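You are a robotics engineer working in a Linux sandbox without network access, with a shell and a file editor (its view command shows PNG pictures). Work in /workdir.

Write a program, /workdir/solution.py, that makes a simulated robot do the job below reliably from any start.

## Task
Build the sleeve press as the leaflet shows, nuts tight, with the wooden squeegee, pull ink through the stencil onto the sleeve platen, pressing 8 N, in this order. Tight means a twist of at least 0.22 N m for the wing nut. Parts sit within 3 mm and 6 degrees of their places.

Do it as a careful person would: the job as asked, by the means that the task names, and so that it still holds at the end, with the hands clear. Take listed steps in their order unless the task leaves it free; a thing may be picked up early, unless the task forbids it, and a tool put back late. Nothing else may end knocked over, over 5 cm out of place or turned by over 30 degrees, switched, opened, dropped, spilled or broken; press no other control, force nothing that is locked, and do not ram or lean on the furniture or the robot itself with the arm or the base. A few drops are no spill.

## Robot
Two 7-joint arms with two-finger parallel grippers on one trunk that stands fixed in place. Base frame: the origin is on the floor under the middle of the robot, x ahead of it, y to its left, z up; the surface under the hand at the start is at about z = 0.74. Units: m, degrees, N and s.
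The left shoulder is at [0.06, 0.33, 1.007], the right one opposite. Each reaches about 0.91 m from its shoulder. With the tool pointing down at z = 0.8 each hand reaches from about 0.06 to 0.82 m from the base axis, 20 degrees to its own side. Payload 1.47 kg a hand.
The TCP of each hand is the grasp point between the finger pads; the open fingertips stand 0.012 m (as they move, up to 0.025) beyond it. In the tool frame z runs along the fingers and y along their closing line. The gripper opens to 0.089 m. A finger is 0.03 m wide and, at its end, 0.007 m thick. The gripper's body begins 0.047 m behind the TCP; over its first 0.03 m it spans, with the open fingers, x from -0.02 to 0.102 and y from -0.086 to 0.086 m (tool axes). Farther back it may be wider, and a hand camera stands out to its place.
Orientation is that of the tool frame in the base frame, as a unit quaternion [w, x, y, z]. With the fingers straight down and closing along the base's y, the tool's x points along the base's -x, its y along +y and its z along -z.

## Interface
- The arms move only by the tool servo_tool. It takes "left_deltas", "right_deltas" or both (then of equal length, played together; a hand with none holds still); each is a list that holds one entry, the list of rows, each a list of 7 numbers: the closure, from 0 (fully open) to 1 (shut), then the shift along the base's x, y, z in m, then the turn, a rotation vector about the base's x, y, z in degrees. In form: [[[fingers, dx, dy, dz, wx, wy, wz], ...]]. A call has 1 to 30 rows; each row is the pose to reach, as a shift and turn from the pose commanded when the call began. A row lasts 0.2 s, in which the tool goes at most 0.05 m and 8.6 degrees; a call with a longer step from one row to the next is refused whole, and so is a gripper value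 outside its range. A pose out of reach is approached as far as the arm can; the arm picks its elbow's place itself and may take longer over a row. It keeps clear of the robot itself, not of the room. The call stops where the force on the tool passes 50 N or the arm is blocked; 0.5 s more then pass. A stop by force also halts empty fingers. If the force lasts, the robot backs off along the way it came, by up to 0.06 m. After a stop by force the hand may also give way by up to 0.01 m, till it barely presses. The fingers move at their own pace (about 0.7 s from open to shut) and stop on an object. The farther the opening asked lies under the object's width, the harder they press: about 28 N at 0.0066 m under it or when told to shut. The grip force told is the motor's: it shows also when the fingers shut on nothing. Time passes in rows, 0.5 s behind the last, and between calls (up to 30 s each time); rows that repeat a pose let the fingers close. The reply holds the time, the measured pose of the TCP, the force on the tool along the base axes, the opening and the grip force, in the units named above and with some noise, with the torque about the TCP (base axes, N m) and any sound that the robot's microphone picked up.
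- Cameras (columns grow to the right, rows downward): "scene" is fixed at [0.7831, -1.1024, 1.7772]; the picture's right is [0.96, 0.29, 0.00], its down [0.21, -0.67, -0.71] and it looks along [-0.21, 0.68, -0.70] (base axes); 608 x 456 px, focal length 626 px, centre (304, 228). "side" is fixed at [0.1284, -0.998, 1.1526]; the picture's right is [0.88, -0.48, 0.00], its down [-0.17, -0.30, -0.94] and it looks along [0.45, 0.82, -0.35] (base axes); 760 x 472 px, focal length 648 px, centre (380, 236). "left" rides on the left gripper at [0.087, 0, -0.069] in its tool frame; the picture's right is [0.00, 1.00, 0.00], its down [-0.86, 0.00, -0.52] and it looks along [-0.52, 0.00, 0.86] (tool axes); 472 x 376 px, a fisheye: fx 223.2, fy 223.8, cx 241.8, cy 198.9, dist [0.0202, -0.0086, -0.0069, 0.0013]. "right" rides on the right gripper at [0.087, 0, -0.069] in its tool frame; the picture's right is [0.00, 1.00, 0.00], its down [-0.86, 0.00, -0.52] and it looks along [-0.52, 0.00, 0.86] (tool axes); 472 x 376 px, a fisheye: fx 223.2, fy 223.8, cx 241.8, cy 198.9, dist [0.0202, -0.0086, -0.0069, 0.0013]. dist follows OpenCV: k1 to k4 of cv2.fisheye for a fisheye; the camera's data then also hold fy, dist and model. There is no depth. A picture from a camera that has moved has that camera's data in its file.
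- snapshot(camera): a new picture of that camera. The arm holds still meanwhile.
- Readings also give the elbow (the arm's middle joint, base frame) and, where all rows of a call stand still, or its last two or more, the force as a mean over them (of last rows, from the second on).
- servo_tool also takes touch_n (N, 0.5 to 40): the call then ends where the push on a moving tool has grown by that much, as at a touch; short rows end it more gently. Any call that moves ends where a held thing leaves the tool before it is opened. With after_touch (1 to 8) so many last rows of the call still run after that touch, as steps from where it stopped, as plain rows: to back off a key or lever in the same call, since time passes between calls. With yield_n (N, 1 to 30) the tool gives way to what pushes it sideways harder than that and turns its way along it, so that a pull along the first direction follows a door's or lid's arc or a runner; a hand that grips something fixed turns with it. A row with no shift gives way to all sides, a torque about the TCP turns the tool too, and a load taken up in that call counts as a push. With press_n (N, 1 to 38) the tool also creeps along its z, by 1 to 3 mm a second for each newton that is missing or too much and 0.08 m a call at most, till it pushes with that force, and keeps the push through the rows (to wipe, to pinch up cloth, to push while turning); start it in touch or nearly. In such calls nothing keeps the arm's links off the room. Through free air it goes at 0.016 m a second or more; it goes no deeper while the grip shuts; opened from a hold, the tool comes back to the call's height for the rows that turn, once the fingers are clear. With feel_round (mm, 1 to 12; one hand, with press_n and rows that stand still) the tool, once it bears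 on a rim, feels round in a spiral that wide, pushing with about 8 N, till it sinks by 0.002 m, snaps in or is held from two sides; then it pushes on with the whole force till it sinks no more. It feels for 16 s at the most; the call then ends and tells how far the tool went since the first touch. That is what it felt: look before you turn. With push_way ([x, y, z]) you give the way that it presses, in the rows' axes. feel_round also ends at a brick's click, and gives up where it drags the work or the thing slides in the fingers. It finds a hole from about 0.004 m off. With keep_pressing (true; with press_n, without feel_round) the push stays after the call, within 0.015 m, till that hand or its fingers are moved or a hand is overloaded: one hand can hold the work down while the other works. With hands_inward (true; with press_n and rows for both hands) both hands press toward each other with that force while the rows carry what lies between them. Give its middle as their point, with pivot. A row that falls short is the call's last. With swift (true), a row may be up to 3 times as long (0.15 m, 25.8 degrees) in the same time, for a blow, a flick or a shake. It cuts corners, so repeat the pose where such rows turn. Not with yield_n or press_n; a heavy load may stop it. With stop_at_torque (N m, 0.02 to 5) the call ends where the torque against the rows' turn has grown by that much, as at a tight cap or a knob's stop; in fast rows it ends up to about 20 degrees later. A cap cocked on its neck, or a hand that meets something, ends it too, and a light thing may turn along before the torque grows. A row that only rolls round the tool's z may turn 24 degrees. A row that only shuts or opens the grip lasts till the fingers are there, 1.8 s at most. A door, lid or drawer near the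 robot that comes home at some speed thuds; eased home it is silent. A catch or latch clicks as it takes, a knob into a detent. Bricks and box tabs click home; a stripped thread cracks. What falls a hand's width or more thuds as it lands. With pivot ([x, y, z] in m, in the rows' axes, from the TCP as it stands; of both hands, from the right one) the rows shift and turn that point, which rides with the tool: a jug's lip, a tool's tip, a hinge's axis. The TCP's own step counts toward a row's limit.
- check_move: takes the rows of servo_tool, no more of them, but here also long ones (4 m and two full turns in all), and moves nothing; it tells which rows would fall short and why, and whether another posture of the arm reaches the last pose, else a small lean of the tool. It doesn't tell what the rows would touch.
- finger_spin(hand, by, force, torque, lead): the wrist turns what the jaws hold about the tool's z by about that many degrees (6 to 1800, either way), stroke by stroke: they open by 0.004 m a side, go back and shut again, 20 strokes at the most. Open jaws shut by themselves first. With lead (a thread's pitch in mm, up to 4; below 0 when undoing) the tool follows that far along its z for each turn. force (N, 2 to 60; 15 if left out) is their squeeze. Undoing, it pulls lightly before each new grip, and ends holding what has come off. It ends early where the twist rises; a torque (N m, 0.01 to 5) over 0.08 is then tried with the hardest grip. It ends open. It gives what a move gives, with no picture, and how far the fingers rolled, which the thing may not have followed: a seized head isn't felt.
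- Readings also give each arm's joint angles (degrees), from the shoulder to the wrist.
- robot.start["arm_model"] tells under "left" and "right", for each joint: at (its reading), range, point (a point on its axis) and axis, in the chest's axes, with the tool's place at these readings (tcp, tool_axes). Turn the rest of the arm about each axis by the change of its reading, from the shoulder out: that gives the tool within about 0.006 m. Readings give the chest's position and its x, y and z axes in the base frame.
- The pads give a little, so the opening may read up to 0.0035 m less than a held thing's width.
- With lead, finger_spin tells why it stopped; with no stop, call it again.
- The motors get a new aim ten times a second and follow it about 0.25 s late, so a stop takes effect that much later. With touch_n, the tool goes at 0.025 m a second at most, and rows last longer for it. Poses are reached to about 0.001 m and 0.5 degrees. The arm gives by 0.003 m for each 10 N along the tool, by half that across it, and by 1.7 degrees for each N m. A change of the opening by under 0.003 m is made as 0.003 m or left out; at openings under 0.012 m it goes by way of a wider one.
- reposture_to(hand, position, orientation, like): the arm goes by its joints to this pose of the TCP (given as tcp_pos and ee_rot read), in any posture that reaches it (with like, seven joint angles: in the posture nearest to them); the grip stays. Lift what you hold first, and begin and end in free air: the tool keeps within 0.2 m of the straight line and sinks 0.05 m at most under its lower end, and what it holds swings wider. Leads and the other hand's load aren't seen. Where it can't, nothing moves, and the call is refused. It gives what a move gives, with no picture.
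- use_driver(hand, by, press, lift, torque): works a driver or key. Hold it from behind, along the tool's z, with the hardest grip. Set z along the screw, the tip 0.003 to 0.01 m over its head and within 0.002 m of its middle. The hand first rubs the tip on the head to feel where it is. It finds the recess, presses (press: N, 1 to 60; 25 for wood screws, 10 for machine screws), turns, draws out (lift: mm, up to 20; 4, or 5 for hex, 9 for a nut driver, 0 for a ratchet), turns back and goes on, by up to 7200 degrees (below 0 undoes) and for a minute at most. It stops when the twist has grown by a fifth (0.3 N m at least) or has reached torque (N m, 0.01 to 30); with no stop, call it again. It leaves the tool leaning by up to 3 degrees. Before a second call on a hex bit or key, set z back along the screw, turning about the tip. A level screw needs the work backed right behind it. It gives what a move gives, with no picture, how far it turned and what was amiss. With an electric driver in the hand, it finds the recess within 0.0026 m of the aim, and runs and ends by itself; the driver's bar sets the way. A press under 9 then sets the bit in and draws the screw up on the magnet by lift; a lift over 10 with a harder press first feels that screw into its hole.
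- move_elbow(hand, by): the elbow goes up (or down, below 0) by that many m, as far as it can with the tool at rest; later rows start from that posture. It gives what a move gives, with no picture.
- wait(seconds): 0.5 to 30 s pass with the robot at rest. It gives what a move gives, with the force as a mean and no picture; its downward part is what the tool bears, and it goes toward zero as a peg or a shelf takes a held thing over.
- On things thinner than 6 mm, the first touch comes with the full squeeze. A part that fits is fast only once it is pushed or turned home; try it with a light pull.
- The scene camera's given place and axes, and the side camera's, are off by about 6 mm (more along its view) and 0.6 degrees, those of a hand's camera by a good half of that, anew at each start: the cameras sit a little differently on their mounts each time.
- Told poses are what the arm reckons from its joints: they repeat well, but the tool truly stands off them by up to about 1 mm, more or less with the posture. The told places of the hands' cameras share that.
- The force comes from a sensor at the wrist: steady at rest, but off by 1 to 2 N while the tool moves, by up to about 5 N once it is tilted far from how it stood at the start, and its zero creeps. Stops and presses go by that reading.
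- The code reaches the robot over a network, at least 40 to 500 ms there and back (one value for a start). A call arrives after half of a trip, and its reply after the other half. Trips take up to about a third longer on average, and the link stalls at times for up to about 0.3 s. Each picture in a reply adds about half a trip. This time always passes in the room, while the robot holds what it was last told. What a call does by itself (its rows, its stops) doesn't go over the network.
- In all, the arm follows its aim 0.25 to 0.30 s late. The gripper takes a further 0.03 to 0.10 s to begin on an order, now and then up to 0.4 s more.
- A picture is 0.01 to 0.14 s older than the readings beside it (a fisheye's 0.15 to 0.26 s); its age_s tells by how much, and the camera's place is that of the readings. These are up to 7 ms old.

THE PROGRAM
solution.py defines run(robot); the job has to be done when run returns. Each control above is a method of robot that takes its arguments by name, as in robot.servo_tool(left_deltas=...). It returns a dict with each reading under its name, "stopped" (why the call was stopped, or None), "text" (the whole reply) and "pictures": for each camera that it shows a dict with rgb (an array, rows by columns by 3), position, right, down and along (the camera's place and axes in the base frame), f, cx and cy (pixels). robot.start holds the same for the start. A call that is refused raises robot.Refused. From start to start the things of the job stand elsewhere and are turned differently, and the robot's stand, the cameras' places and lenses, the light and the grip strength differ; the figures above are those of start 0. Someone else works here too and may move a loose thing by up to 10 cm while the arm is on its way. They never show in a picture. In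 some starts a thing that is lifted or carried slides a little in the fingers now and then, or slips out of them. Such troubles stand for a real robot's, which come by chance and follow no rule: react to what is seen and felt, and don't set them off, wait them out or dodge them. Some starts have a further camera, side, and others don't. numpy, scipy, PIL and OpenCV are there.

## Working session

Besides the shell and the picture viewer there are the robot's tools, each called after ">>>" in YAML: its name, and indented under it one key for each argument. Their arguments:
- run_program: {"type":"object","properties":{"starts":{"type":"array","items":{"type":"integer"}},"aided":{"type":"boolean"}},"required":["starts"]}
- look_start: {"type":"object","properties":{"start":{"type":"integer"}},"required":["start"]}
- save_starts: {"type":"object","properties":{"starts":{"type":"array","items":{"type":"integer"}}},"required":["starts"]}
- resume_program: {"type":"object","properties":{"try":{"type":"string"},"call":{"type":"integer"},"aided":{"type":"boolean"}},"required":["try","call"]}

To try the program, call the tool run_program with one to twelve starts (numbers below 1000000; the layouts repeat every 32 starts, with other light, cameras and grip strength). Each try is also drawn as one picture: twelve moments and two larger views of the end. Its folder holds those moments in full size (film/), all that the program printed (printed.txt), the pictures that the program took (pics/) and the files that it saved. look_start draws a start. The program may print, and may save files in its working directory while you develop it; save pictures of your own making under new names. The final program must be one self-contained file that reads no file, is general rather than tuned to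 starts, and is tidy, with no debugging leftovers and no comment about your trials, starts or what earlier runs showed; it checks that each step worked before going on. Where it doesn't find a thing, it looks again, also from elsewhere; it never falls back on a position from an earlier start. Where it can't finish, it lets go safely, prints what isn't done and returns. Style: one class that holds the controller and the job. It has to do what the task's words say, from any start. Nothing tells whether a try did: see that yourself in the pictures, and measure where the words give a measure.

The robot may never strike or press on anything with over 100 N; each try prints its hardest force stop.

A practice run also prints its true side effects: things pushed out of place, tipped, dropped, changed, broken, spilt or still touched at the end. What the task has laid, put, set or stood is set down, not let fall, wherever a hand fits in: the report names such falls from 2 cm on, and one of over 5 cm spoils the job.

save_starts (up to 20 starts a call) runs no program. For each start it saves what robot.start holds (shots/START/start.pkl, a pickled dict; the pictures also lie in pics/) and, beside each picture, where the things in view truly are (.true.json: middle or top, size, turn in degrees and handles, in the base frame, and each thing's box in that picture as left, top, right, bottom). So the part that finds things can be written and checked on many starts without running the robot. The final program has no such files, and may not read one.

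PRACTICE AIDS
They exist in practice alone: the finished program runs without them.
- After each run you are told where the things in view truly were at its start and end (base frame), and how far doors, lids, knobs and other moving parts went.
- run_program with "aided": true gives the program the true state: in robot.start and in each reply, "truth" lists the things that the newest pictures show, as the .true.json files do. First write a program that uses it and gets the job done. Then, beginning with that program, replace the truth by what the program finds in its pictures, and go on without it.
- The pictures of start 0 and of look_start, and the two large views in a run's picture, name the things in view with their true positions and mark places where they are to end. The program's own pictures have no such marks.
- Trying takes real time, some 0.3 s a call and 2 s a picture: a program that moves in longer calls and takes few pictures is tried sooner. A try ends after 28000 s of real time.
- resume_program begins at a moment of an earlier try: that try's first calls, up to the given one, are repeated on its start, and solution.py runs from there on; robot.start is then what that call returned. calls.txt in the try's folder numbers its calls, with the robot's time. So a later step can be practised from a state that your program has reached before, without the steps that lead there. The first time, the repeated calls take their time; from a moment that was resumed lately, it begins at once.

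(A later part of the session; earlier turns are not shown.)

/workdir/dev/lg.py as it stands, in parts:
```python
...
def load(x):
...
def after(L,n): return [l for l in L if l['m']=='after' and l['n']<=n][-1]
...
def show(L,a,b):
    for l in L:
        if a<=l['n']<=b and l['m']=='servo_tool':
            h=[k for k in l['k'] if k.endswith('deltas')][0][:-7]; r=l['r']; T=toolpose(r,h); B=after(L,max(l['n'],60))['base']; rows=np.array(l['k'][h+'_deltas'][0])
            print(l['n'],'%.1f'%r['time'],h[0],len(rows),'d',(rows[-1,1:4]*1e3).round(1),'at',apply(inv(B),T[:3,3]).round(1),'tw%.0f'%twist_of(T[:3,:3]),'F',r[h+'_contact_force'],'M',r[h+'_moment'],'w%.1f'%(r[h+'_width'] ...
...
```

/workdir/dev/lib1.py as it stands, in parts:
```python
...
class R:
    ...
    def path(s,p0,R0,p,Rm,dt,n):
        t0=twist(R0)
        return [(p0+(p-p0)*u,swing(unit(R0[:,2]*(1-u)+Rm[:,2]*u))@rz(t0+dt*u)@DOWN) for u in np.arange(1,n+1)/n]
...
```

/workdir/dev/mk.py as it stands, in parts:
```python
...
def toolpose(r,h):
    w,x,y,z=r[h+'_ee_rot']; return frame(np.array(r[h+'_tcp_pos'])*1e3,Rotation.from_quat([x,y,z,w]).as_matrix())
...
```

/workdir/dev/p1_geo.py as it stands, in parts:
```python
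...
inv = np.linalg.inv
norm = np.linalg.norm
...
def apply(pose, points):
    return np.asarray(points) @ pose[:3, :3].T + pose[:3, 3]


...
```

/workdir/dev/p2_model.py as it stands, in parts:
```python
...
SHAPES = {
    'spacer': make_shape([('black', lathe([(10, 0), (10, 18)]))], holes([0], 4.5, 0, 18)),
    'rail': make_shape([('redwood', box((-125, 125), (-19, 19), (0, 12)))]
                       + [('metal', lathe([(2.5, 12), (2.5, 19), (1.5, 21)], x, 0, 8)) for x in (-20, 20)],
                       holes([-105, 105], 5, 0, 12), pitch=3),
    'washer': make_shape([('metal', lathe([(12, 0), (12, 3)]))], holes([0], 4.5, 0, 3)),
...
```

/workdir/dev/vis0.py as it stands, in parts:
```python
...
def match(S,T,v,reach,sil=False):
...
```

```bash
cd /workdir/dev; python - <<'EOF'
from lg import *
for x,a,b in (('028_start322',854,859),('028_start348',926,930),('028_start349',923,927),('028_start349',954,958)):
    r,L=load(x); print(x); show(L,a,b)
    print([l['r']['text'][:330] for l in L if l['n']==a+2 and 'r' in l])
EOF
for f in ../runs/028_start*/trace.txt; do awk '/ pull/{p=1} p' $f | grep "= descend <64" | tail -1 | cut -c14-110; done
```

```text
028_start322
855 1588.6 l 6 d [0. 0. 0.] at [ 63.3  -0.4 137.6] tw-90 F [-0.1, 0.2, -0.2] M [0.0, 0.01, 0.0] w22.0 q7 -46  []
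856 1591.0 l 1 d [  0.7   0.1 -37.1] at [ 6.360e+01 -1.000e-01  1.052e+02] tw-90 F [-0.4, 0.1, 1.3] M [0.03, -0.04, 0.0] w22.0 q7 -43 stopped in row 1 (left hand): the force on th []
857 1594.8 l 15 d [0. 0. 0.] at [ 64.4  -0.6 104.9] tw-90 F [-2.1, 0.7, 8.3] M [0.13, 0.05, 0.02] w22.0 q7 -43  []
858 1596.6 l 5 d [ 0.   0.  32.7] at [6.390e+01 1.000e-01 1.336e+02] tw-90 F [-0.2, 0.1, -0.5] M [0.0, 0.0, -0.01] w22.0 q7 -46  []
859 1601.0 l 18 d [-154.2  193.3    3.9] at [-90.1 193.2 137.7] tw46 F [-0.2, -0.6, -0.5] M [0.11, 0.0, 0.0] w22.0 q7 34  []
['time: 1591.0\nleft_tcp_pos: [0.4846, 0.0595, 0.8751]\nleft_ee_rot: [-0.001, -0.707, 0.707, -0.001]\nleft_contact_force: [-0.4, 0.1, 1.3]\nleft_moment: [0.03, -0.04, 0.0]\nleft_width: 0.022\nleft_grip_force: 25.7\nleft_joint angles: [-17.0, 20.0, 53.0, 116.7, -20.0, 52.6, -43.3]\nleft_elbow: [0.1971, 0.3281, 1.2708]\nright_tcp_pos: [0.330']
028_start348
927 1773.8 l 6 d [0. 0. 0.] at [ 6.430e+01 -1.000e-01  1.394e+02] tw-90 F [1.3, -0.6, -0.5] M [0.11, 0.18, -0.01] w22.1 q7 -67  []
928 1776.0 l 1 d [ -0.3   0.5 -37.2] at [6.430e+01 1.000e-01 1.178e+02] tw-90 F [1.1, -0.7, 0.5] M [0.15, 0.17, -0.02] w22.1 q7 -68 stopped in row 1 (left hand): the force on th []
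929 1779.8 l 15 d [0. 0. 0.] at [ 64.6  -0.2 117.8] tw-90 F [-0.9, 0.4, 7.3] M [0.12, 0.22, 0.0] w22.1 q7 -68  []
930 1781.7 l 5 d [ 0.   0.  21.5] at [6.39e+01 1.00e-01 1.33e+02] tw-90 F [1.0, -0.6, -0.5] M [0.1, 0.13, -0.01] w22.1 q7 -67  []
['time: 1776.0\nleft_tcp_pos: [0.6847, 0.01, 0.8875]\nleft_ee_rot: [-0.041, -0.705, 0.706, -0.042]\nleft_contact_force: [1.1, -0.7, 0.5]\nleft_moment: [0.15, 0.17, -0.02]\nleft_width: 0.0221\nleft_grip_force: 25.4\nleft_joint angles: [26.5, 51.6, -2.6, 54.3, 8.6, 71.4, -67.7]\nleft_elbow: [0.296, 0.2149, 1.148]\nright_tcp_pos: [0.3303, -0.']
028_start349
924 1622.9 r 6 d [0. 0. 0.] at [ 6.390e+01 -1.000e-01  1.375e+02] tw90 F [0.7, -0.4, 0.6] M [-0.01, 0.09, -0.01] w22.0 q7 -32  []
925 1625.4 r 1 d [  0.1   0.1 -37. ] at [ 64.1   0.4 103.6] tw90 F [0.5, -0.7, 2.1] M [0.0, 0.13, -0.01] w22.0 q7 -30 stopped in row 1 (right hand): the force on t []
926 1629.2 r 15 d [0. 0. 0.] at [ 64.6   1.1 103.7] tw90 F [0.1, -0.5, 8.8] M [-0.15, 0.14, -0.02] w22.0 q7 -30  []
927 1630.9 r 5 d [ 0.   0.  33.8] at [ 64.2   0.  132.4] tw90 F [0.6, -0.4, 0.7] M [0.0, 0.08, -0.02] w22.0 q7 -32  []
['time: 1625.4\nleft_tcp_pos: [0.3304, 0.4702, 1.0827]\nleft_ee_rot: [0.001, 0.925, 0.38, 0.001]\nleft_contact_force: [-0.5, 0.3, 0.8]\nleft_moment: [-0.04, -0.08, -0.02]\nleft_width: 0.0887\nleft_grip_force: 0.1\nleft_joint angles: [36.1, -50.3, -38.7, 126.4, -28.9, 95.8, 50.4]\nleft_elbow: [-0.0821, 0.474, 1.226]\nright_tcp_pos: [0.4852,']
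028_start349
954 1681.9 r 1 d [35.3  0.2  0.2] at [6.400e+01 1.000e-01 1.369e+02] tw90 F [0.4, -0.5, 1.0] M [0.03, 0.03, 0.0] w22.0 q7 -32  []
955 1683.9 r 6 d [0. 0. 0.] at [ 64.   -0.3 136.9] tw90 F [0.5, -0.1, 0.6] M [-0.05, 0.05, -0.02] w22.0 q7 -32  []
956 1686.0 r 1 d [  0.    0.1 -36.4] at [ 63.3   0.3 113.8] tw90 F [0.5, -1.2, 1.7] M [0.06, 0.05, -0.02] w22.0 q7 -31 stopped in row 1 (right hand): the force on t []
957 1689.7 r 15 d [0. 0. 0.] at [ 64.4   1.  113.8] tw90 F [-1.3, -2.0, 9.3] M [-0.09, 0.19, 0.0] w22.0 q7 -31  []
958 1691.5 r 5 d [ 0.   0.  23.7] at [ 64.2   0.2 132.8] tw90 F [0.4, -0.6, 0.9] M [0.03, 0.03, -0.02] w22.0 q7 -32  []
['time: 1686.0\nleft_tcp_pos: [0.3302, 0.4703, 1.0821]\nleft_ee_rot: [0.001, 0.924, 0.383, 0.001]\nleft_contact_force: [-0.2, 0.1, 0.8]\nleft_moment: [-0.02, -0.04, -0.03]\nleft_width: 0.0887\nleft_grip_force: 0.1\nleft_joint angles: [42.5, -54.3, -40.7, 125.8, -32.5, 98.9, 55.1]\nleft_elbow: [-0.0751, 0.5002, 1.21]\nright_tcp_pos: [0.4845']
 = descend <64.0 -1.2 93.2|7> 9 -> 7.2 F [-0.2  0.   0.3] M-0.01 w22.0 <64.2 -0.9 100.4|7>
  = descend <64.0 0.3 91.5|0> 9 -> 7.2 F [-0.4  0.3  0.7] M0.02 w21.8 <64.1 0.1 98.7|0>
  = descend <64.0 0.2 91.5|0> 9 -> 6.4 F [0.8 0.5 0.4] M-0.02 w21.8 <64.4 -0.0 97.9|0>
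 = descend <64.0 -1.3 93.2|7> 9 -> 7.2 F [-0.5 -0.2 -0.5] M-0.02 w21.9 <63.6 -1.2 100.4|7>
 = descend <64.0 0.2 91.5|0> 9 -> 7.3 F [-0.8 -0.1 -0.5] M0.00 w21.9 <63.8 -0.6 98.8|0>
 = descend <64.0 -0.3 91.5|0> 9 -> 6.8 F [-1.2  0.1 -0.2] M0.02 w21.9 <64.4 -1.1 98.3|0>
 = descend <64.0 -0.5 91.5|0> 9 -> 6.8 F [-0.7  0.8  0. ] M0.01 w21.8 <64.5 -0.8 98.3|0>
 = descend <64.0 0.8 93.2|7> 9 -> 7.0 F [ 1.3 -0.8  0.9] M0.00 w22.1 <64.0 1.2 100.2|7>
 = descend <64.0 -1.8 93.2|7> 9 -> 6.2 F [-0.2  0.1  1.1] M-0.03 w22.0 <64.2 -2.6 99.4|7>
```

```bash
cd /workdir/dev; python - <<'EOF'
from lg import *
for x,a,b in (('028_start322',840,880),('028_start328',1010,1085),('028_start348',915,955),('028_start349',905,985),('028_start343',0,2000)):
    r,L=load(x); print(x)
    for l in L:
        if l['m']=='snapshot' and a<=l['n']<=b:
            h=l['k']['camera']; T=toolpose(l['r'],h)
            if abs(l['r'][h+'_width']-.022)<.002:
                for t in l['r']['truth']:
                    if 'squeegee' in t['name']: print(' ',l['n'],apply(inv(T),np.array(t['centre'])*1e3).round(1),t['tilt'],'grip',l['r'][h+'_grip_force'],'z%.0f'%T[2,3])
EOF
```

```text
028_start322
  849 [-0.   0.1 34.6] 0 grip 25.5 z908
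  851 [ 0.2  0.6 34.3] 0 grip 25.2 z907
  854 [ 0.1  0.3 34.5] 0 grip 25.6 z908
028_start328
  1023 [ 0.7  0.  28. ] 0 grip 27.1 z907
  1025 [ 0.4 -0.7 34.3] 1 grip 26.7 z907
  1028 [ 0.5 -0.3 34.1] 0 grip 26.7 z907
  1055 [ 1.2  0.  34. ] 2 grip 24.7 z907
  1057 [ 1.8  0.3 34.2] 1 grip 24.3 z907
  1085 [ 1.4  0.3 27.4] 0 grip 26.6 z906
028_start348
  921 [-5.9  0.  46.5] 0 grip 25.7 z909
  923 [-5.2  0.6 46.7] 1 grip 25.6 z909
  926 [-5.7 -0.1 46.8] 0 grip 25.8 z909
  952 [-2.5  0.1 29.3] 0 grip 26.4 z909
  954 [-1.8  0.2 28.9] 0 grip 27.0 z909
028_start349
  918 [-1.6  1.2 33.1] 0 grip 26.0 z908
  920 [-1.   1.2 32.9] 0 grip 26.4 z907
  923 [-1.3  1.1 33.1] 0 grip 25.6 z907
  951 [-0.2  1.1 42.6] 0 grip 26.3 z907
  953 [ 0.   1.  42.9] 0 grip 26.7 z907
  981 [ 2.5 -0.5 28.3] 0 grip 26.0 z908
  983 [ 2.6 -0.7 27.9] 1 grip 25.8 z909
028_start343
  253 [-391.   102.5   80.1] 0 grip 23.5 z868
  255 [-391.2  172.9   77. ] 0 grip 23.1 z868
  892 [ 0.5  0.2 27.6] 0 grip 25.5 z907
  894 [ 0.5  0.2 27.7] 0 grip 25.5 z908
  897 [ 0.9 -0.4 27.6] 1 grip 25.3 z908
  905 [ 0.5  0.1 27.8] 0 grip 25.5 z902
```

```bash
cd /workdir/dev; cat > t44.py <<'EOF'
from lg import *
import re
for d in sorted(glob.glob('/workdir/runs/%s_start*'%sys.argv[1])):
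    x=os.path.basename(d); r,L=load(x); o=[]; T=open(r+'/trace.txt').read()
    bad=[(int(m[1]),m[2],m[3]) for m in re.finditer(r'#(\d+) +!! (insert|pull|set_down|screw_down|click|confirm|pick) (.*)',T)]
    ld=None; last=None
    for l in L:
        if l['m']=='after': ld=l['load'] if l['k'] in('pick',) else (ld if l['load'] else None)
        if l['m']=='snapshot' and ld:
            h=l['k']['camera']; P=toolpose(l['r'],h); c=apply(P@inv(ld[1]),SHAPES[ld[0]].centre)
            t=min([t for t in l['r']['truth'] if t['name'].endswith(ld[0])],key=lambda t:norm(np.array(t['centre'])*1e3-c),default=None)
            if t is None: continue
            e=(np.array(t['centre'])*1e3-c)@P[:3,:3]
            if ld[0] in('screen',): e[:2]=0
            ti=t['tilt'] if t['tilt']<90 else 180-t['tilt']
            if (norm(e)>3 or ti>4) and (last is None or l['n']>last+6): o.append((l['n'],'%s%s t%d'%(ld[0],e.round(0).astype(int).tolist(),ti))); last=l['n']
    o+=[(n,'!'+w+':'+s[-16:]) for n,w,s in bad if 'missed' not in s and 'where' not in s]
    print(x[9:],'; '.join('%d %s'%a for a in sorted(o)))
EOF
python t44.py 028; python t44.py 027
```

```text
321 
322 417 !pick:the measured one; 849 squeegee[0, 0, 7] t0; 857 !pull:meet the stencil
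324 760 !click:s not click home; 779 !pick: is fast already
328 270 !pick:t of the fingers; 484 !insert:does not go down; 537 !insert:does not go down; 774 !pick:the measured one; 1025 squeegee[0, -1, 6] t1; 1031 !pull:meet the stencil; 1055 squeegee[0, 0, 6] t2; 1061 !pull:meet the stencil
335 285 !set_down:ng is in the way
337 
341 
342 338 !insert:does not go down
343 
347 
348 327 !insert:does not go down; 708 !pick:t of the fingers; 921 squeegee[-3, 0, 17] t0; 929 !pull:meet the stencil
349 450 !insert:does not go down; 918 squeegee[-2, 1, 5] t0; 926 !pull:meet the stencil; 951 squeegee[0, 1, 15] t0; 957 !pull:meet the stencil
0 449 !insert:does not go down; 864 !insert:does not go down
10 164 rail[0, 0, -1] t5; 187 !insert:does not go down
13 800 !pull:meet the stencil
17 
19 
20 671 !pick:the measured one
21 156 !insert:es not get there
3 
5 405 !insert:does not go down
8 
```

```bash
cd /workdir/dev; cat > t45.py <<'EOF'
from lg import *
import re
for d in sorted(sum([glob.glob('/workdir/runs/%s_start*'%a) for a in sys.argv[1].split(',')],[])):
    x=os.path.basename(d); r,L=load(x); T=open(r+'/trace.txt').read().split('\n')
    for i,t in enumerate(T):
        m=re.match(r' *([\d.]+) #(\d+) +insert <(.*?)\|(\d+)> %s'%sys.argv[2],t)
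        if not m: continue
        n=int(m[2]); a=after(L,n); name,ip=a['load']; B=a['base']; h=a['hand']
        if name!=sys.argv[3]: continue
        S=[l for l in L if l['m']=='snapshot' and l['n']<=n][-2:]; E=[]; ti=[]
        for l in S:
            P=toolpose(l['r'],h); c=apply(P@inv(ip),SHAPES[name].centre)
            tt=min([t for t in l['r']['truth'] if t['name'].endswith(name)],key=lambda t:norm(np.array(t['centre'])*1e3-c)); E.append((np.array(tt['centre'])*1e3-c)@P[:3,:3]); ti.append(tt['tilt'])
        b=[t for t in S[-1]['r']['truth'] if t['name']=='press base']; eb=((np.array(b[0]['centre'])*1e3-B[:3,3])@P[:3,:3])[:2].round(1) if b else None
        j=i+1; seq=[]
        while T[j].split()[2] in('=','!!'):
            w=T[j].split()
            if w[3]=='sink': seq.append('%.1f'%(float(re.search(r'-> ([\d.]+)',T[j])[1])-B[2,3]-float(m[3].split()[2])))
            if w[2]=='!!': seq.append('FAIL'); break
            if w[3]=='grip': break
            j+=1
        print(x[9:],n,h[0],m[3],'l'+m[4],'inhand',np.mean(E,0).round(1),ti,'base',eb,' '.join(seq))
EOF
python t45.py 027,028 4 nut
```

```text
0 289 r 105.3 -105.0 76.3 l0 inhand [-1.   0.  -0.5] [1, 0] base [-0.6  1.1] 0.3
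0 423 r 105.2 105.0 76.3 l0 inhand [-0.6 -0.2  2.8] [1, 2] base [-0.1  0.7] 7.2 3.8 3.8 3.8 3.7 3.7 FAIL
0 476 l 105.6 105.0 76.3 l0 inhand [-0.4 -0.4 -0.6] [1, 1] base [ 0.4 -1.4] 2.6 0.1
10 349 r 98.1 -101.0 76.3 l0 inhand [-0.4 -0.2  0.5] [2, 2] base [-0.5 -1. ] 1.4
10 485 l 102.0 105.0 77.6 l7 inhand [ 0.3 -0.4 -0.2] [1, 1] base [ 2.8 -0.7] 4.1 0.6
13 302 l 105.0 105.3 76.3 l0 inhand [ 0.9  0.1 -0. ] [0, 0] base [-0.1 -0.6] 0.7
13 437 l 98.0 -101.0 76.3 l0 inhand [-0.1  0.3 -0.3] [1, 1] base [ 0.5 -0.3] 0.9
17 257 r 105.4 -105.0 76.3 l0 inhand [ 0.4 -0.1 -1.1] [0, 1] base [0.6 1.2] 3.9 3.8 -0.1
19 354 r 99.7 -105.0 77.1 l14 inhand [ 0.5 -0.5 -1. ] [1, 0] base [4.1 0.8] 0.4
19 666 l 98.2 108.9 76.3 l0 inhand [ 0.3 -0.1  0.2] [1, 1] base [-0.3 -0.2] 5.1 1.2
20 309 r 105.2 -105.0 76.3 l0 inhand [-0.4 -0.2  0.2] [1, 0] base [0.4 0.8] 1.0
20 442 r 104.3 105.0 76.3 l0 inhand [-1.1  0.2 -0.1] [2, 1] base [-0.1  0.3] 0.0
3 343 l 104.6 -105.0 76.3 l0 inhand [ 0.2 -0.2 -0.8] [1, 0] base [ 1.3 -0.2] -0.1
3 497 l 105.3 105.0 76.3 l0 inhand [ 0.5  0.8 -0.8] [2, 1] base [0.7 0. ] -0.3
5 245 r 105.1 -105.1 76.3 l0 inhand [-0.2  0.2  0.2] [1, 1] base [-0.1  0.6] 3.7 0.8
5 383 l 104.7 105.0 76.3 l0 inhand [ 0.3 -0.1  0.2] [1, 0] base [-0.2 -1. ] 4.4 4.5 4.6 4.6 4.6 FAIL
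5 433 l 105.1 105.0 76.3 l0 inhand [0.  0.1 0.7] [1, 1] base [ 0.5 -1. ] 4.2 1.4
321 428 r 104.9 -104.9 76.3 l0 inhand [-0.2  0.6  0.3] [1, 1] base [0.7 1.9] 4.2 3.7 0.5
322 285 l 105.2 -104.7 76.3 l0 inhand [0.  0.4 0.7] [1, 1] base [-0.1 -0. ] 3.7 0.9
322 466 r 105.4 105.0 76.3 l0 inhand [ 0.5 -0.7  0.7] [1, 1] base [ 0.4 -1.7] 4.5 0.9
324 410 r 104.6 -105.0 76.3 l0 inhand [ 0.4 -0.1  0.1] [1, 0] base [ 1.4 -1. ] 0.8
324 583 l 104.5 105.0 76.3 l0 inhand [ 0.6 -0.1 -0.8] [1, 1] base [ 1.  -0.5] 0.1
328 319 r 104.3 -105.0 76.3 l0 inhand [-0.8  0.1 -0.4] [1, 1] base [-0.6  1.5] 3.8 0.9
328 459 l 104.7 105.0 76.3 l0 inhand [-0.3 -0.2 -0.7] [1, 1] base [ 0.8 -0.3] 3.1 3.1 3.0 3.0 2.9 FAIL
328 512 l 104.4 105.0 76.3 l0 inhand [-0.1  0.2  2.4] [0, 0] base [ 0.7 -0.3] 6.9 3.3 3.2 3.2 3.2 3.1 FAIL
328 567 l 105.9 105.0 76.3 l0 inhand [-0.1  0.5  0.1] [1, 1] base [ 0.1 -1. ] 0.9
337 262 r 105.4 -105.0 76.3 l0 inhand [-0.4  0.   0.3] [0, 1] base [-0.2  0.3] 0.3
337 506 r 91.9 105.0 75.2 l14 inhand [0.9 0.4 0.4] [1, 0] base [ 2.7 -0.8] 4.0 3.8 -0.1
341 286 r 104.7 -105.0 76.3 l0 inhand [ 0.1 -0.   0.5] [0, 0] base [0.6 0.9] 3.7 -0.1
341 429 l 104.5 105.0 76.3 l0 inhand [-0.7 -0.4  0.2] [1, 0] base [-0.4 -0.6] -0.2
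342 315 r 105.4 -105.0 76.3 l0 inhand [-0.7 -0.2  1.1] [1, 0] base [-0.   0.5] 2.3 2.3 2.2 2.1 2.1 FAIL
342 364 r 105.1 -105.0 76.3 l0 inhand [-0.  -0.4 -0.7] [1, 0] base [-0.5  0.3] 4.0 0.2
342 501 l 105.6 105.0 76.3 l0 inhand [-1.7  0.2 -0.8] [1, 1] base [-1.4 -1.4] 3.2 0.2
343 310 r 105.2 -105.0 76.3 l0 inhand [ 0.6 -0.3  0.8] [1, 1] base [ 1.1 -0.3] 0.7
343 478 r 96.0 99.8 75.2 l28 inhand [ 1.  -0.2  0.5] [0, 0] base [ 7.2 -1.3] 0.7
347 296 r 104.8 -105.0 76.3 l0 inhand [-0.8 -0.2  0.2] [0, 0] base [-0.2  0.3] 0.0
347 429 r 105.7 105.0 76.3 l0 inhand [-0.3  0.4  1.5] [3, 3] base [-0.   0.2] 5.4 1.3
348 308 r 102.4 -105.0 77.6 l7 inhand [1.1 1.5 1.7] [4, 4] base [4.2 1.5] 2.9 1.9 1.9 1.9 1.9 FAIL
348 354 l 98.1 109.0 76.3 l0 inhand [-0.4 -0.5  0.6] [3, 3] base [ 0.1 -0.9] 2.5 0.9
348 494 r 102.4 -105.0 77.6 l7 inhand [1.  1.3 0. ] [0, 0] base [3.6 1.8] 3.8 0.5
349 283 r 104.9 -105.0 76.3 l0 inhand [ 0.5  0.8 -0.5] [0, 0] base [1.4 1.6] 4.1 0.7
349 423 r 107.8 100.1 77.1 l14 inhand [ 1.6 -1.   1.2] [3, 3] base [-1.8 -0.2] 5.3 2.3 2.3 2.2 2.1 2.1 FAIL
349 495 r 105.2 104.9 77.6 l0 inhand [ 1.1  0.6 -0.3] [2, 2] base [1.9 0.3] 0.3
```

```bash
cd /workdir/dev; python - <<'EOF'
from lg import *
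for x,a,b in (('028_start328',461,484),('027_start5',385,405),('028_start342',317,338)):
    r,L=load(x); print(x)
    for l in L:
        if a<=l['n']<=b and l['m']=='servo_tool' and l['k'].get('touch_n')==8:
            h=[k for k in l['k'] if k.endswith('deltas')][0][:-7]; q=l['r']; B=after(L,l['n'])['base']
            print('  ',l['n'],len(l['k'][h+'_deltas'][0]),apply(inv(B),toolpose(q,h)[:3,3]).round(1),q[h+'_contact_force'],(q['stopped'] or '')[:18])
EOF
```

```text
028_start328
   467 12 [104.5 105.6  79.4] [-0.7, 2.9, 3.7] 
   468 12 [104.4 105.7  79.4] [3.8, 2.8, 3.0] 
   472 12 [104.5 105.6  79.3] [-2.2, 0.7, 3.1] stopped in row 11 
   476 12 [104.6 105.7  79.3] [-1.6, 2.4, 5.3] 
   477 12 [104.6 105.6  79.3] [2.6, 2.2, 3.9] 
   478 13 [104.7 105.5  79.3] [-0.6, 0.6, 2.5] stopped in row 8 (
   482 12 [104.6 105.8  79.2] [5.1, -2.0, 2.6] 
   483 13 [104.5 105.6  79.2] [1.2, -0.1, 0.4] stopped in row 13 
027_start5
   390 22 [106.9 105.9  80.8] [-0.6, -1.8, 3.1] 
   394 30 [103.3 106.6  79.6] [2.7, -2.7, -1.4] 
   395 4 [104.  103.7  80.9] [-0.4, -0.3, 0.3] 
   398 30 [103.5 105.8  79.4] [1.2, 0.2, -0.7] 
   399 22 [104.7 101.3  81. ] [-0.4, -0.1, -0.1] 
   402 30 [104.2 105.4  79.3] [0.0, 2.1, 0.1] 
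   403 30 [105.9 108.1  80.9] [-0.2, -0.3, -0.1] 
   404 15 [108.2 102.8  80.9] [-0.2, 0.0, -0.1] 
028_start342
   323 12 [ 104.9 -105.2   78.6] [-3.4, -1.7, 4.3] 
   324 12 [ 104.8 -105.2   78.6] [-3.5, 0.7, 4.2] 
   328 12 [ 104.9 -105.1   78.5] [-0.7, 0.4, 0.4] stopped in row 12 
   331 12 [ 104.9 -105.2   78.5] [0.6, 0.6, 3.1] 
   332 12 [ 104.9 -105.2   78.5] [5.0, 3.4, 1.4] 
   333 13 [ 104.8 -105.2   78.5] [-0.1, -0.4, 2.2] stopped in row 13 
   336 12 [ 104.9 -105.2   78.4] [-1.6, -1.1, 3.6] stopped in row 12 
```

```bash
cd /workdir/dev; python - <<'EOF'
from lg import *
r,L=load('028_start324'); show(L,728,760)
EOF
grep -n "fork" ../runs/028_start324/trace.txt | tail -12 | cut -c1-150
```

```text
728 1384.0 l 1 d [ 0.  -0.1 -6.9] at [104.7  -0.3  90.1] tw-0 F [-0.1, 0.7, 0.4] M [-0.09, 0.01, 0.01] w31.2 q7 21  []
729 1387.5 l 14 d [  0.3  -0.3 -13.9] at [105.6  -1.   79.3] tw-0 F [-0.2, 0.6, 1.1] M [-0.07, 0.0, 0.02] w31.6 q7 21 stopped in row 14 (left hand): the force on t []
730 1388.4 l 1 d [-0.1  0.1 -1.5] at [105.8  -1.1  79.2] tw-0 F [0.2, 0.2, 2.2] M [-0.03, 0.02, 0.02] w31.6 q7 21  []
731 1389.2 l 1 d [ 0.   0.  -1.5] at [105.5  -1.1  79.2] tw-0 F [-1.0, 0.6, 5.3] M [-0.03, 0.01, 0.01] w31.6 q7 21  []
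732 1390.1 l 1 d [-0.2  0.1 -1.5] at [105.6  -1.   79.1] tw-0 F [0.2, 0.5, 6.5] M [-0.06, -0.03, 0.01] w31.6 q7 21  []
733 1390.9 l 1 d [ 0.   0.  -1.5] at [105.6  -1.1  79.1] tw-0 F [-0.3, 0.7, 8.9] M [-0.03, 0.04, 0.01] w31.6 q7 21  []
734 1391.8 l 1 d [-0.1  0.1 -1.5] at [105.8  -1.2  79. ] tw-0 F [-1.2, 1.0, 10.3] M [-0.01, 0.04, 0.01] w31.6 q7 21  []
735 1392.6 l 1 d [-0.2  0.1 -1.5] at [105.9  -1.4  78.9] tw-0 F [-2.9, 1.7, 13.1] M [0.04, 0.11, 0.04] w32.0 q7 21  []
736 1393.4 l 1 d [-0.5  0.2 -1.5] at [105.9  -1.3  78.9] tw-0 F [-2.8, 1.0, 14.5] M [0.04, 0.09, 0.04] w32.0 q7 21  []
737 1394.4 l 1 d [-0.4  0.1 -1.5] at [105.9  -1.3  78.8] tw-0 F [-1.9, 1.1, 16.3] M [0.06, 0.1, 0.02] w32.0 q7 21  []
738 1395.7 l 1 d [-0.3  0.1 -1.5] at [105.4  -0.5  78.6] tw-0 F [-0.8, 1.1, 2.5] M [-0.03, 0.0, 0.01] w27.3 q7 21 stopped in row 1 (left hand): the held thing  ['snap']
739 1396.6 l 1 d [ 0.2 -0.7 -1.3] at [105.9  -1.2  78. ] tw0 F [-1.9, 2.1, 4.8] M [0.08, 0.02, 0.03] w31.6 q7 21  []
740 1397.4 l 1 d [-0.3  0.3 -1.5] at [105.9  -1.1  77.9] tw0 F [-2.0, 1.6, 6.1] M [0.1, 0.04, 0.05] w31.6 q7 21  []
741 1398.3 l 1 d [-0.3  0.2 -1.5] at [105.9  -1.2  77.9] tw0 F [-2.6, 1.9, 7.3] M [0.11, 0.08, 0.05] w31.2 q7 21  []
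742 1399.1 l 1 d [-0.4  0.3 -1.5] at [105.8  -1.1  77.9] tw0 F [-1.6, 1.6, 9.1] M [0.13, 0.06, 0.05] w31.2 q7 21  []
743 1400.0 l 1 d [-0.3  0.2 -1.5] at [105.8  -1.2  77.9] tw-0 F [-2.2, 1.7, 10.6] M [0.17, 0.1, 0.05] w31.2 q7 21  []
744 1400.8 l 1 d [-0.4  0.2 -1.5] at [105.8  -1.2  77.9] tw-0 F [-3.9, 2.6, 13.5] M [0.18, 0.12, 0.05] w31.2 q7 21  []
745 1401.7 l 1 d [-0.6  0.4 -1.5] at [105.8  -1.1  77.9] tw0 F [-3.6, 1.6, 14.2] M [0.19, 0.1, 0.06] w31.6 q7 21  []
746 1402.5 l 1 d [-0.6  0.2 -1.5] at [105.7  -1.1  77.9] tw0 F [-3.3, 2.3, 16.3] M [0.19, 0.09, 0.05] w31.6 q7 21  []
747 1403.4 l 1 d [-0.5  0.3 -1.5] at [105.7  -0.9  77.8] tw-0 F [-2.3, 1.4, 17.3] M [0.16, 0.08, 0.06] w32.0 q7 21  []
748 1405.0 l 1 d [-0.4  0.2 -1.5] at [105.6   2.3  78.5] tw0 F [-5.1, 5.8, 21.4] M [0.22, 0.18, -0.05] w23.0 q7 21  []
749 1406.4 l 1 d [-0.8  0.8 -1.5] at [106.    0.6  78.3] tw0 F [-2.6, 3.5, 22.1] M [0.23, 0.13, 0.0] w27.7 q7 21  []
750 1407.3 l 1 d [-0.4  0.5 -1.5] at [105.9   0.7  78.3] tw0 F [-2.6, 3.0, 23.4] M [0.22, 0.12, 0.01] w27.7 q7 21  []
751 1408.2 l 1 d [-0.4  0.4 -1.5] at [105.9   1.1  78.3] tw0 F [-2.9, 2.4, 25.7] M [0.2, 0.15, 0.01] w27.7 q7 21  []
752 1409.0 l 1 d [-0.5  0.3 -1.5] at [105.8   1.1  78.3] tw0 F [-2.1, 2.7, 26.6] M [0.18, 0.14, 0.01] w28.1 q7 21  []
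753 1409.8 l 1 d [-0.3  0.4 -1.5] at [105.8   1.1  78.2] tw0 F [-2.9, 3.1, 27.9] M [0.18, 0.15, 0.0] w28.1 q7 21  []
754 1410.7 l 1 d [-0.5  0.4 -1.5] at [105.7   1.3  78.2] tw0 F [-3.7, 3.0, 30.5] M [0.16, 0.17, 0.01] w28.1 q7 21  []
755 1411.5 l 1 d [-0.6  0.4 -1.5] at [105.7   1.3  78.2] tw0 F [-4.4, 3.1, 31.8] M [0.18, 0.21, 0.01] w28.5 q7 21  []
756 1412.4 l 1 d [-0.7  0.4 -1.5] at [105.6   1.5  78.1] tw0 F [-2.8, 2.6, 33.8] M [0.17, 0.22, 0.0] w28.5 q7 21  []
757 1413.2 l 1 d [-0.4  0.4 -1.5] at [105.6   1.5  78.1] tw0 F [-3.9, 3.0, 35.4] M [0.15, 0.18, 0.0] w28.9 q7 21  []
758 1414.1 l 1 d [-0.6  0.4 -0.8] at [105.5   1.7  78.1] tw0 F [-1.2, 2.0, 35.9] M [0.11, 0.17, 0.0] w28.9 q7 21  []
759 1415.0 l 1 d [-0.2  0.3 -0.8] at [105.5   1.7  78. ] tw0 F [-1.8, 2.1, 37.0] M [0.12, 0.16, 0.0] w29.3 q7 21  []
760 1415.8 l 1 d [-0.3  0.3 -0.8] at [105.5   1.8  78. ] tw0 F [-1.4, 1.5, 37.9] M [0.06, 0.15, 0.01] w29.3 q7 21  []
534:1352.6 #710   refine pick moved [-0.1 -0.1  0.2] turn [ 0. -0. -0.] sup 0.76 vs register fork [-0.6 -0.4  0.1] t0
543:1378.1 #725  click fork<105.0 -0.6 30.0|0> t0
544:1378.1 #725   come_over fork<105.0 -0.6 30.0|0> t0
550:1419.7 #762  find fork
551:1419.7 #762   inspect fork<105.0 -0.6 30.0|0> t0
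552:1426.8 #769    locate fork []
553:1426.8 #769    refine inspect moved [0.2 0.5 0.5] turn [ 0.2  1.  -0.3] sup 0.73 vs register fork [-0.8  0.2  0.4] t0
554:1426.8 #769   = inspect fork<105.0 -0.1 30.5|1> t1 -> None F [-0.1  0.5  0.8] M0.01 w88.9 cpu0.7
555:1426.8 #769  = find -> fork<105.0 -0.1 30.5|1> t1 F [-0.1  0.5  0.8] M0.01 w88.9 cpu0.7
556:1426.8 #769  plan fork<105.0 -0.1 30.5|1> t1 [2]
558:1426.8 #770  pick fork<105.0 -0.1 30.5|1> t1 grasp(left w58 l0 g0)
559:1431.1 #774   refine pick moved [-0.  -0.3  0.3] turn [-0.  0. -0.] sup 0.66 vs register fork [-0.8 -0.1  0.7] t0
```

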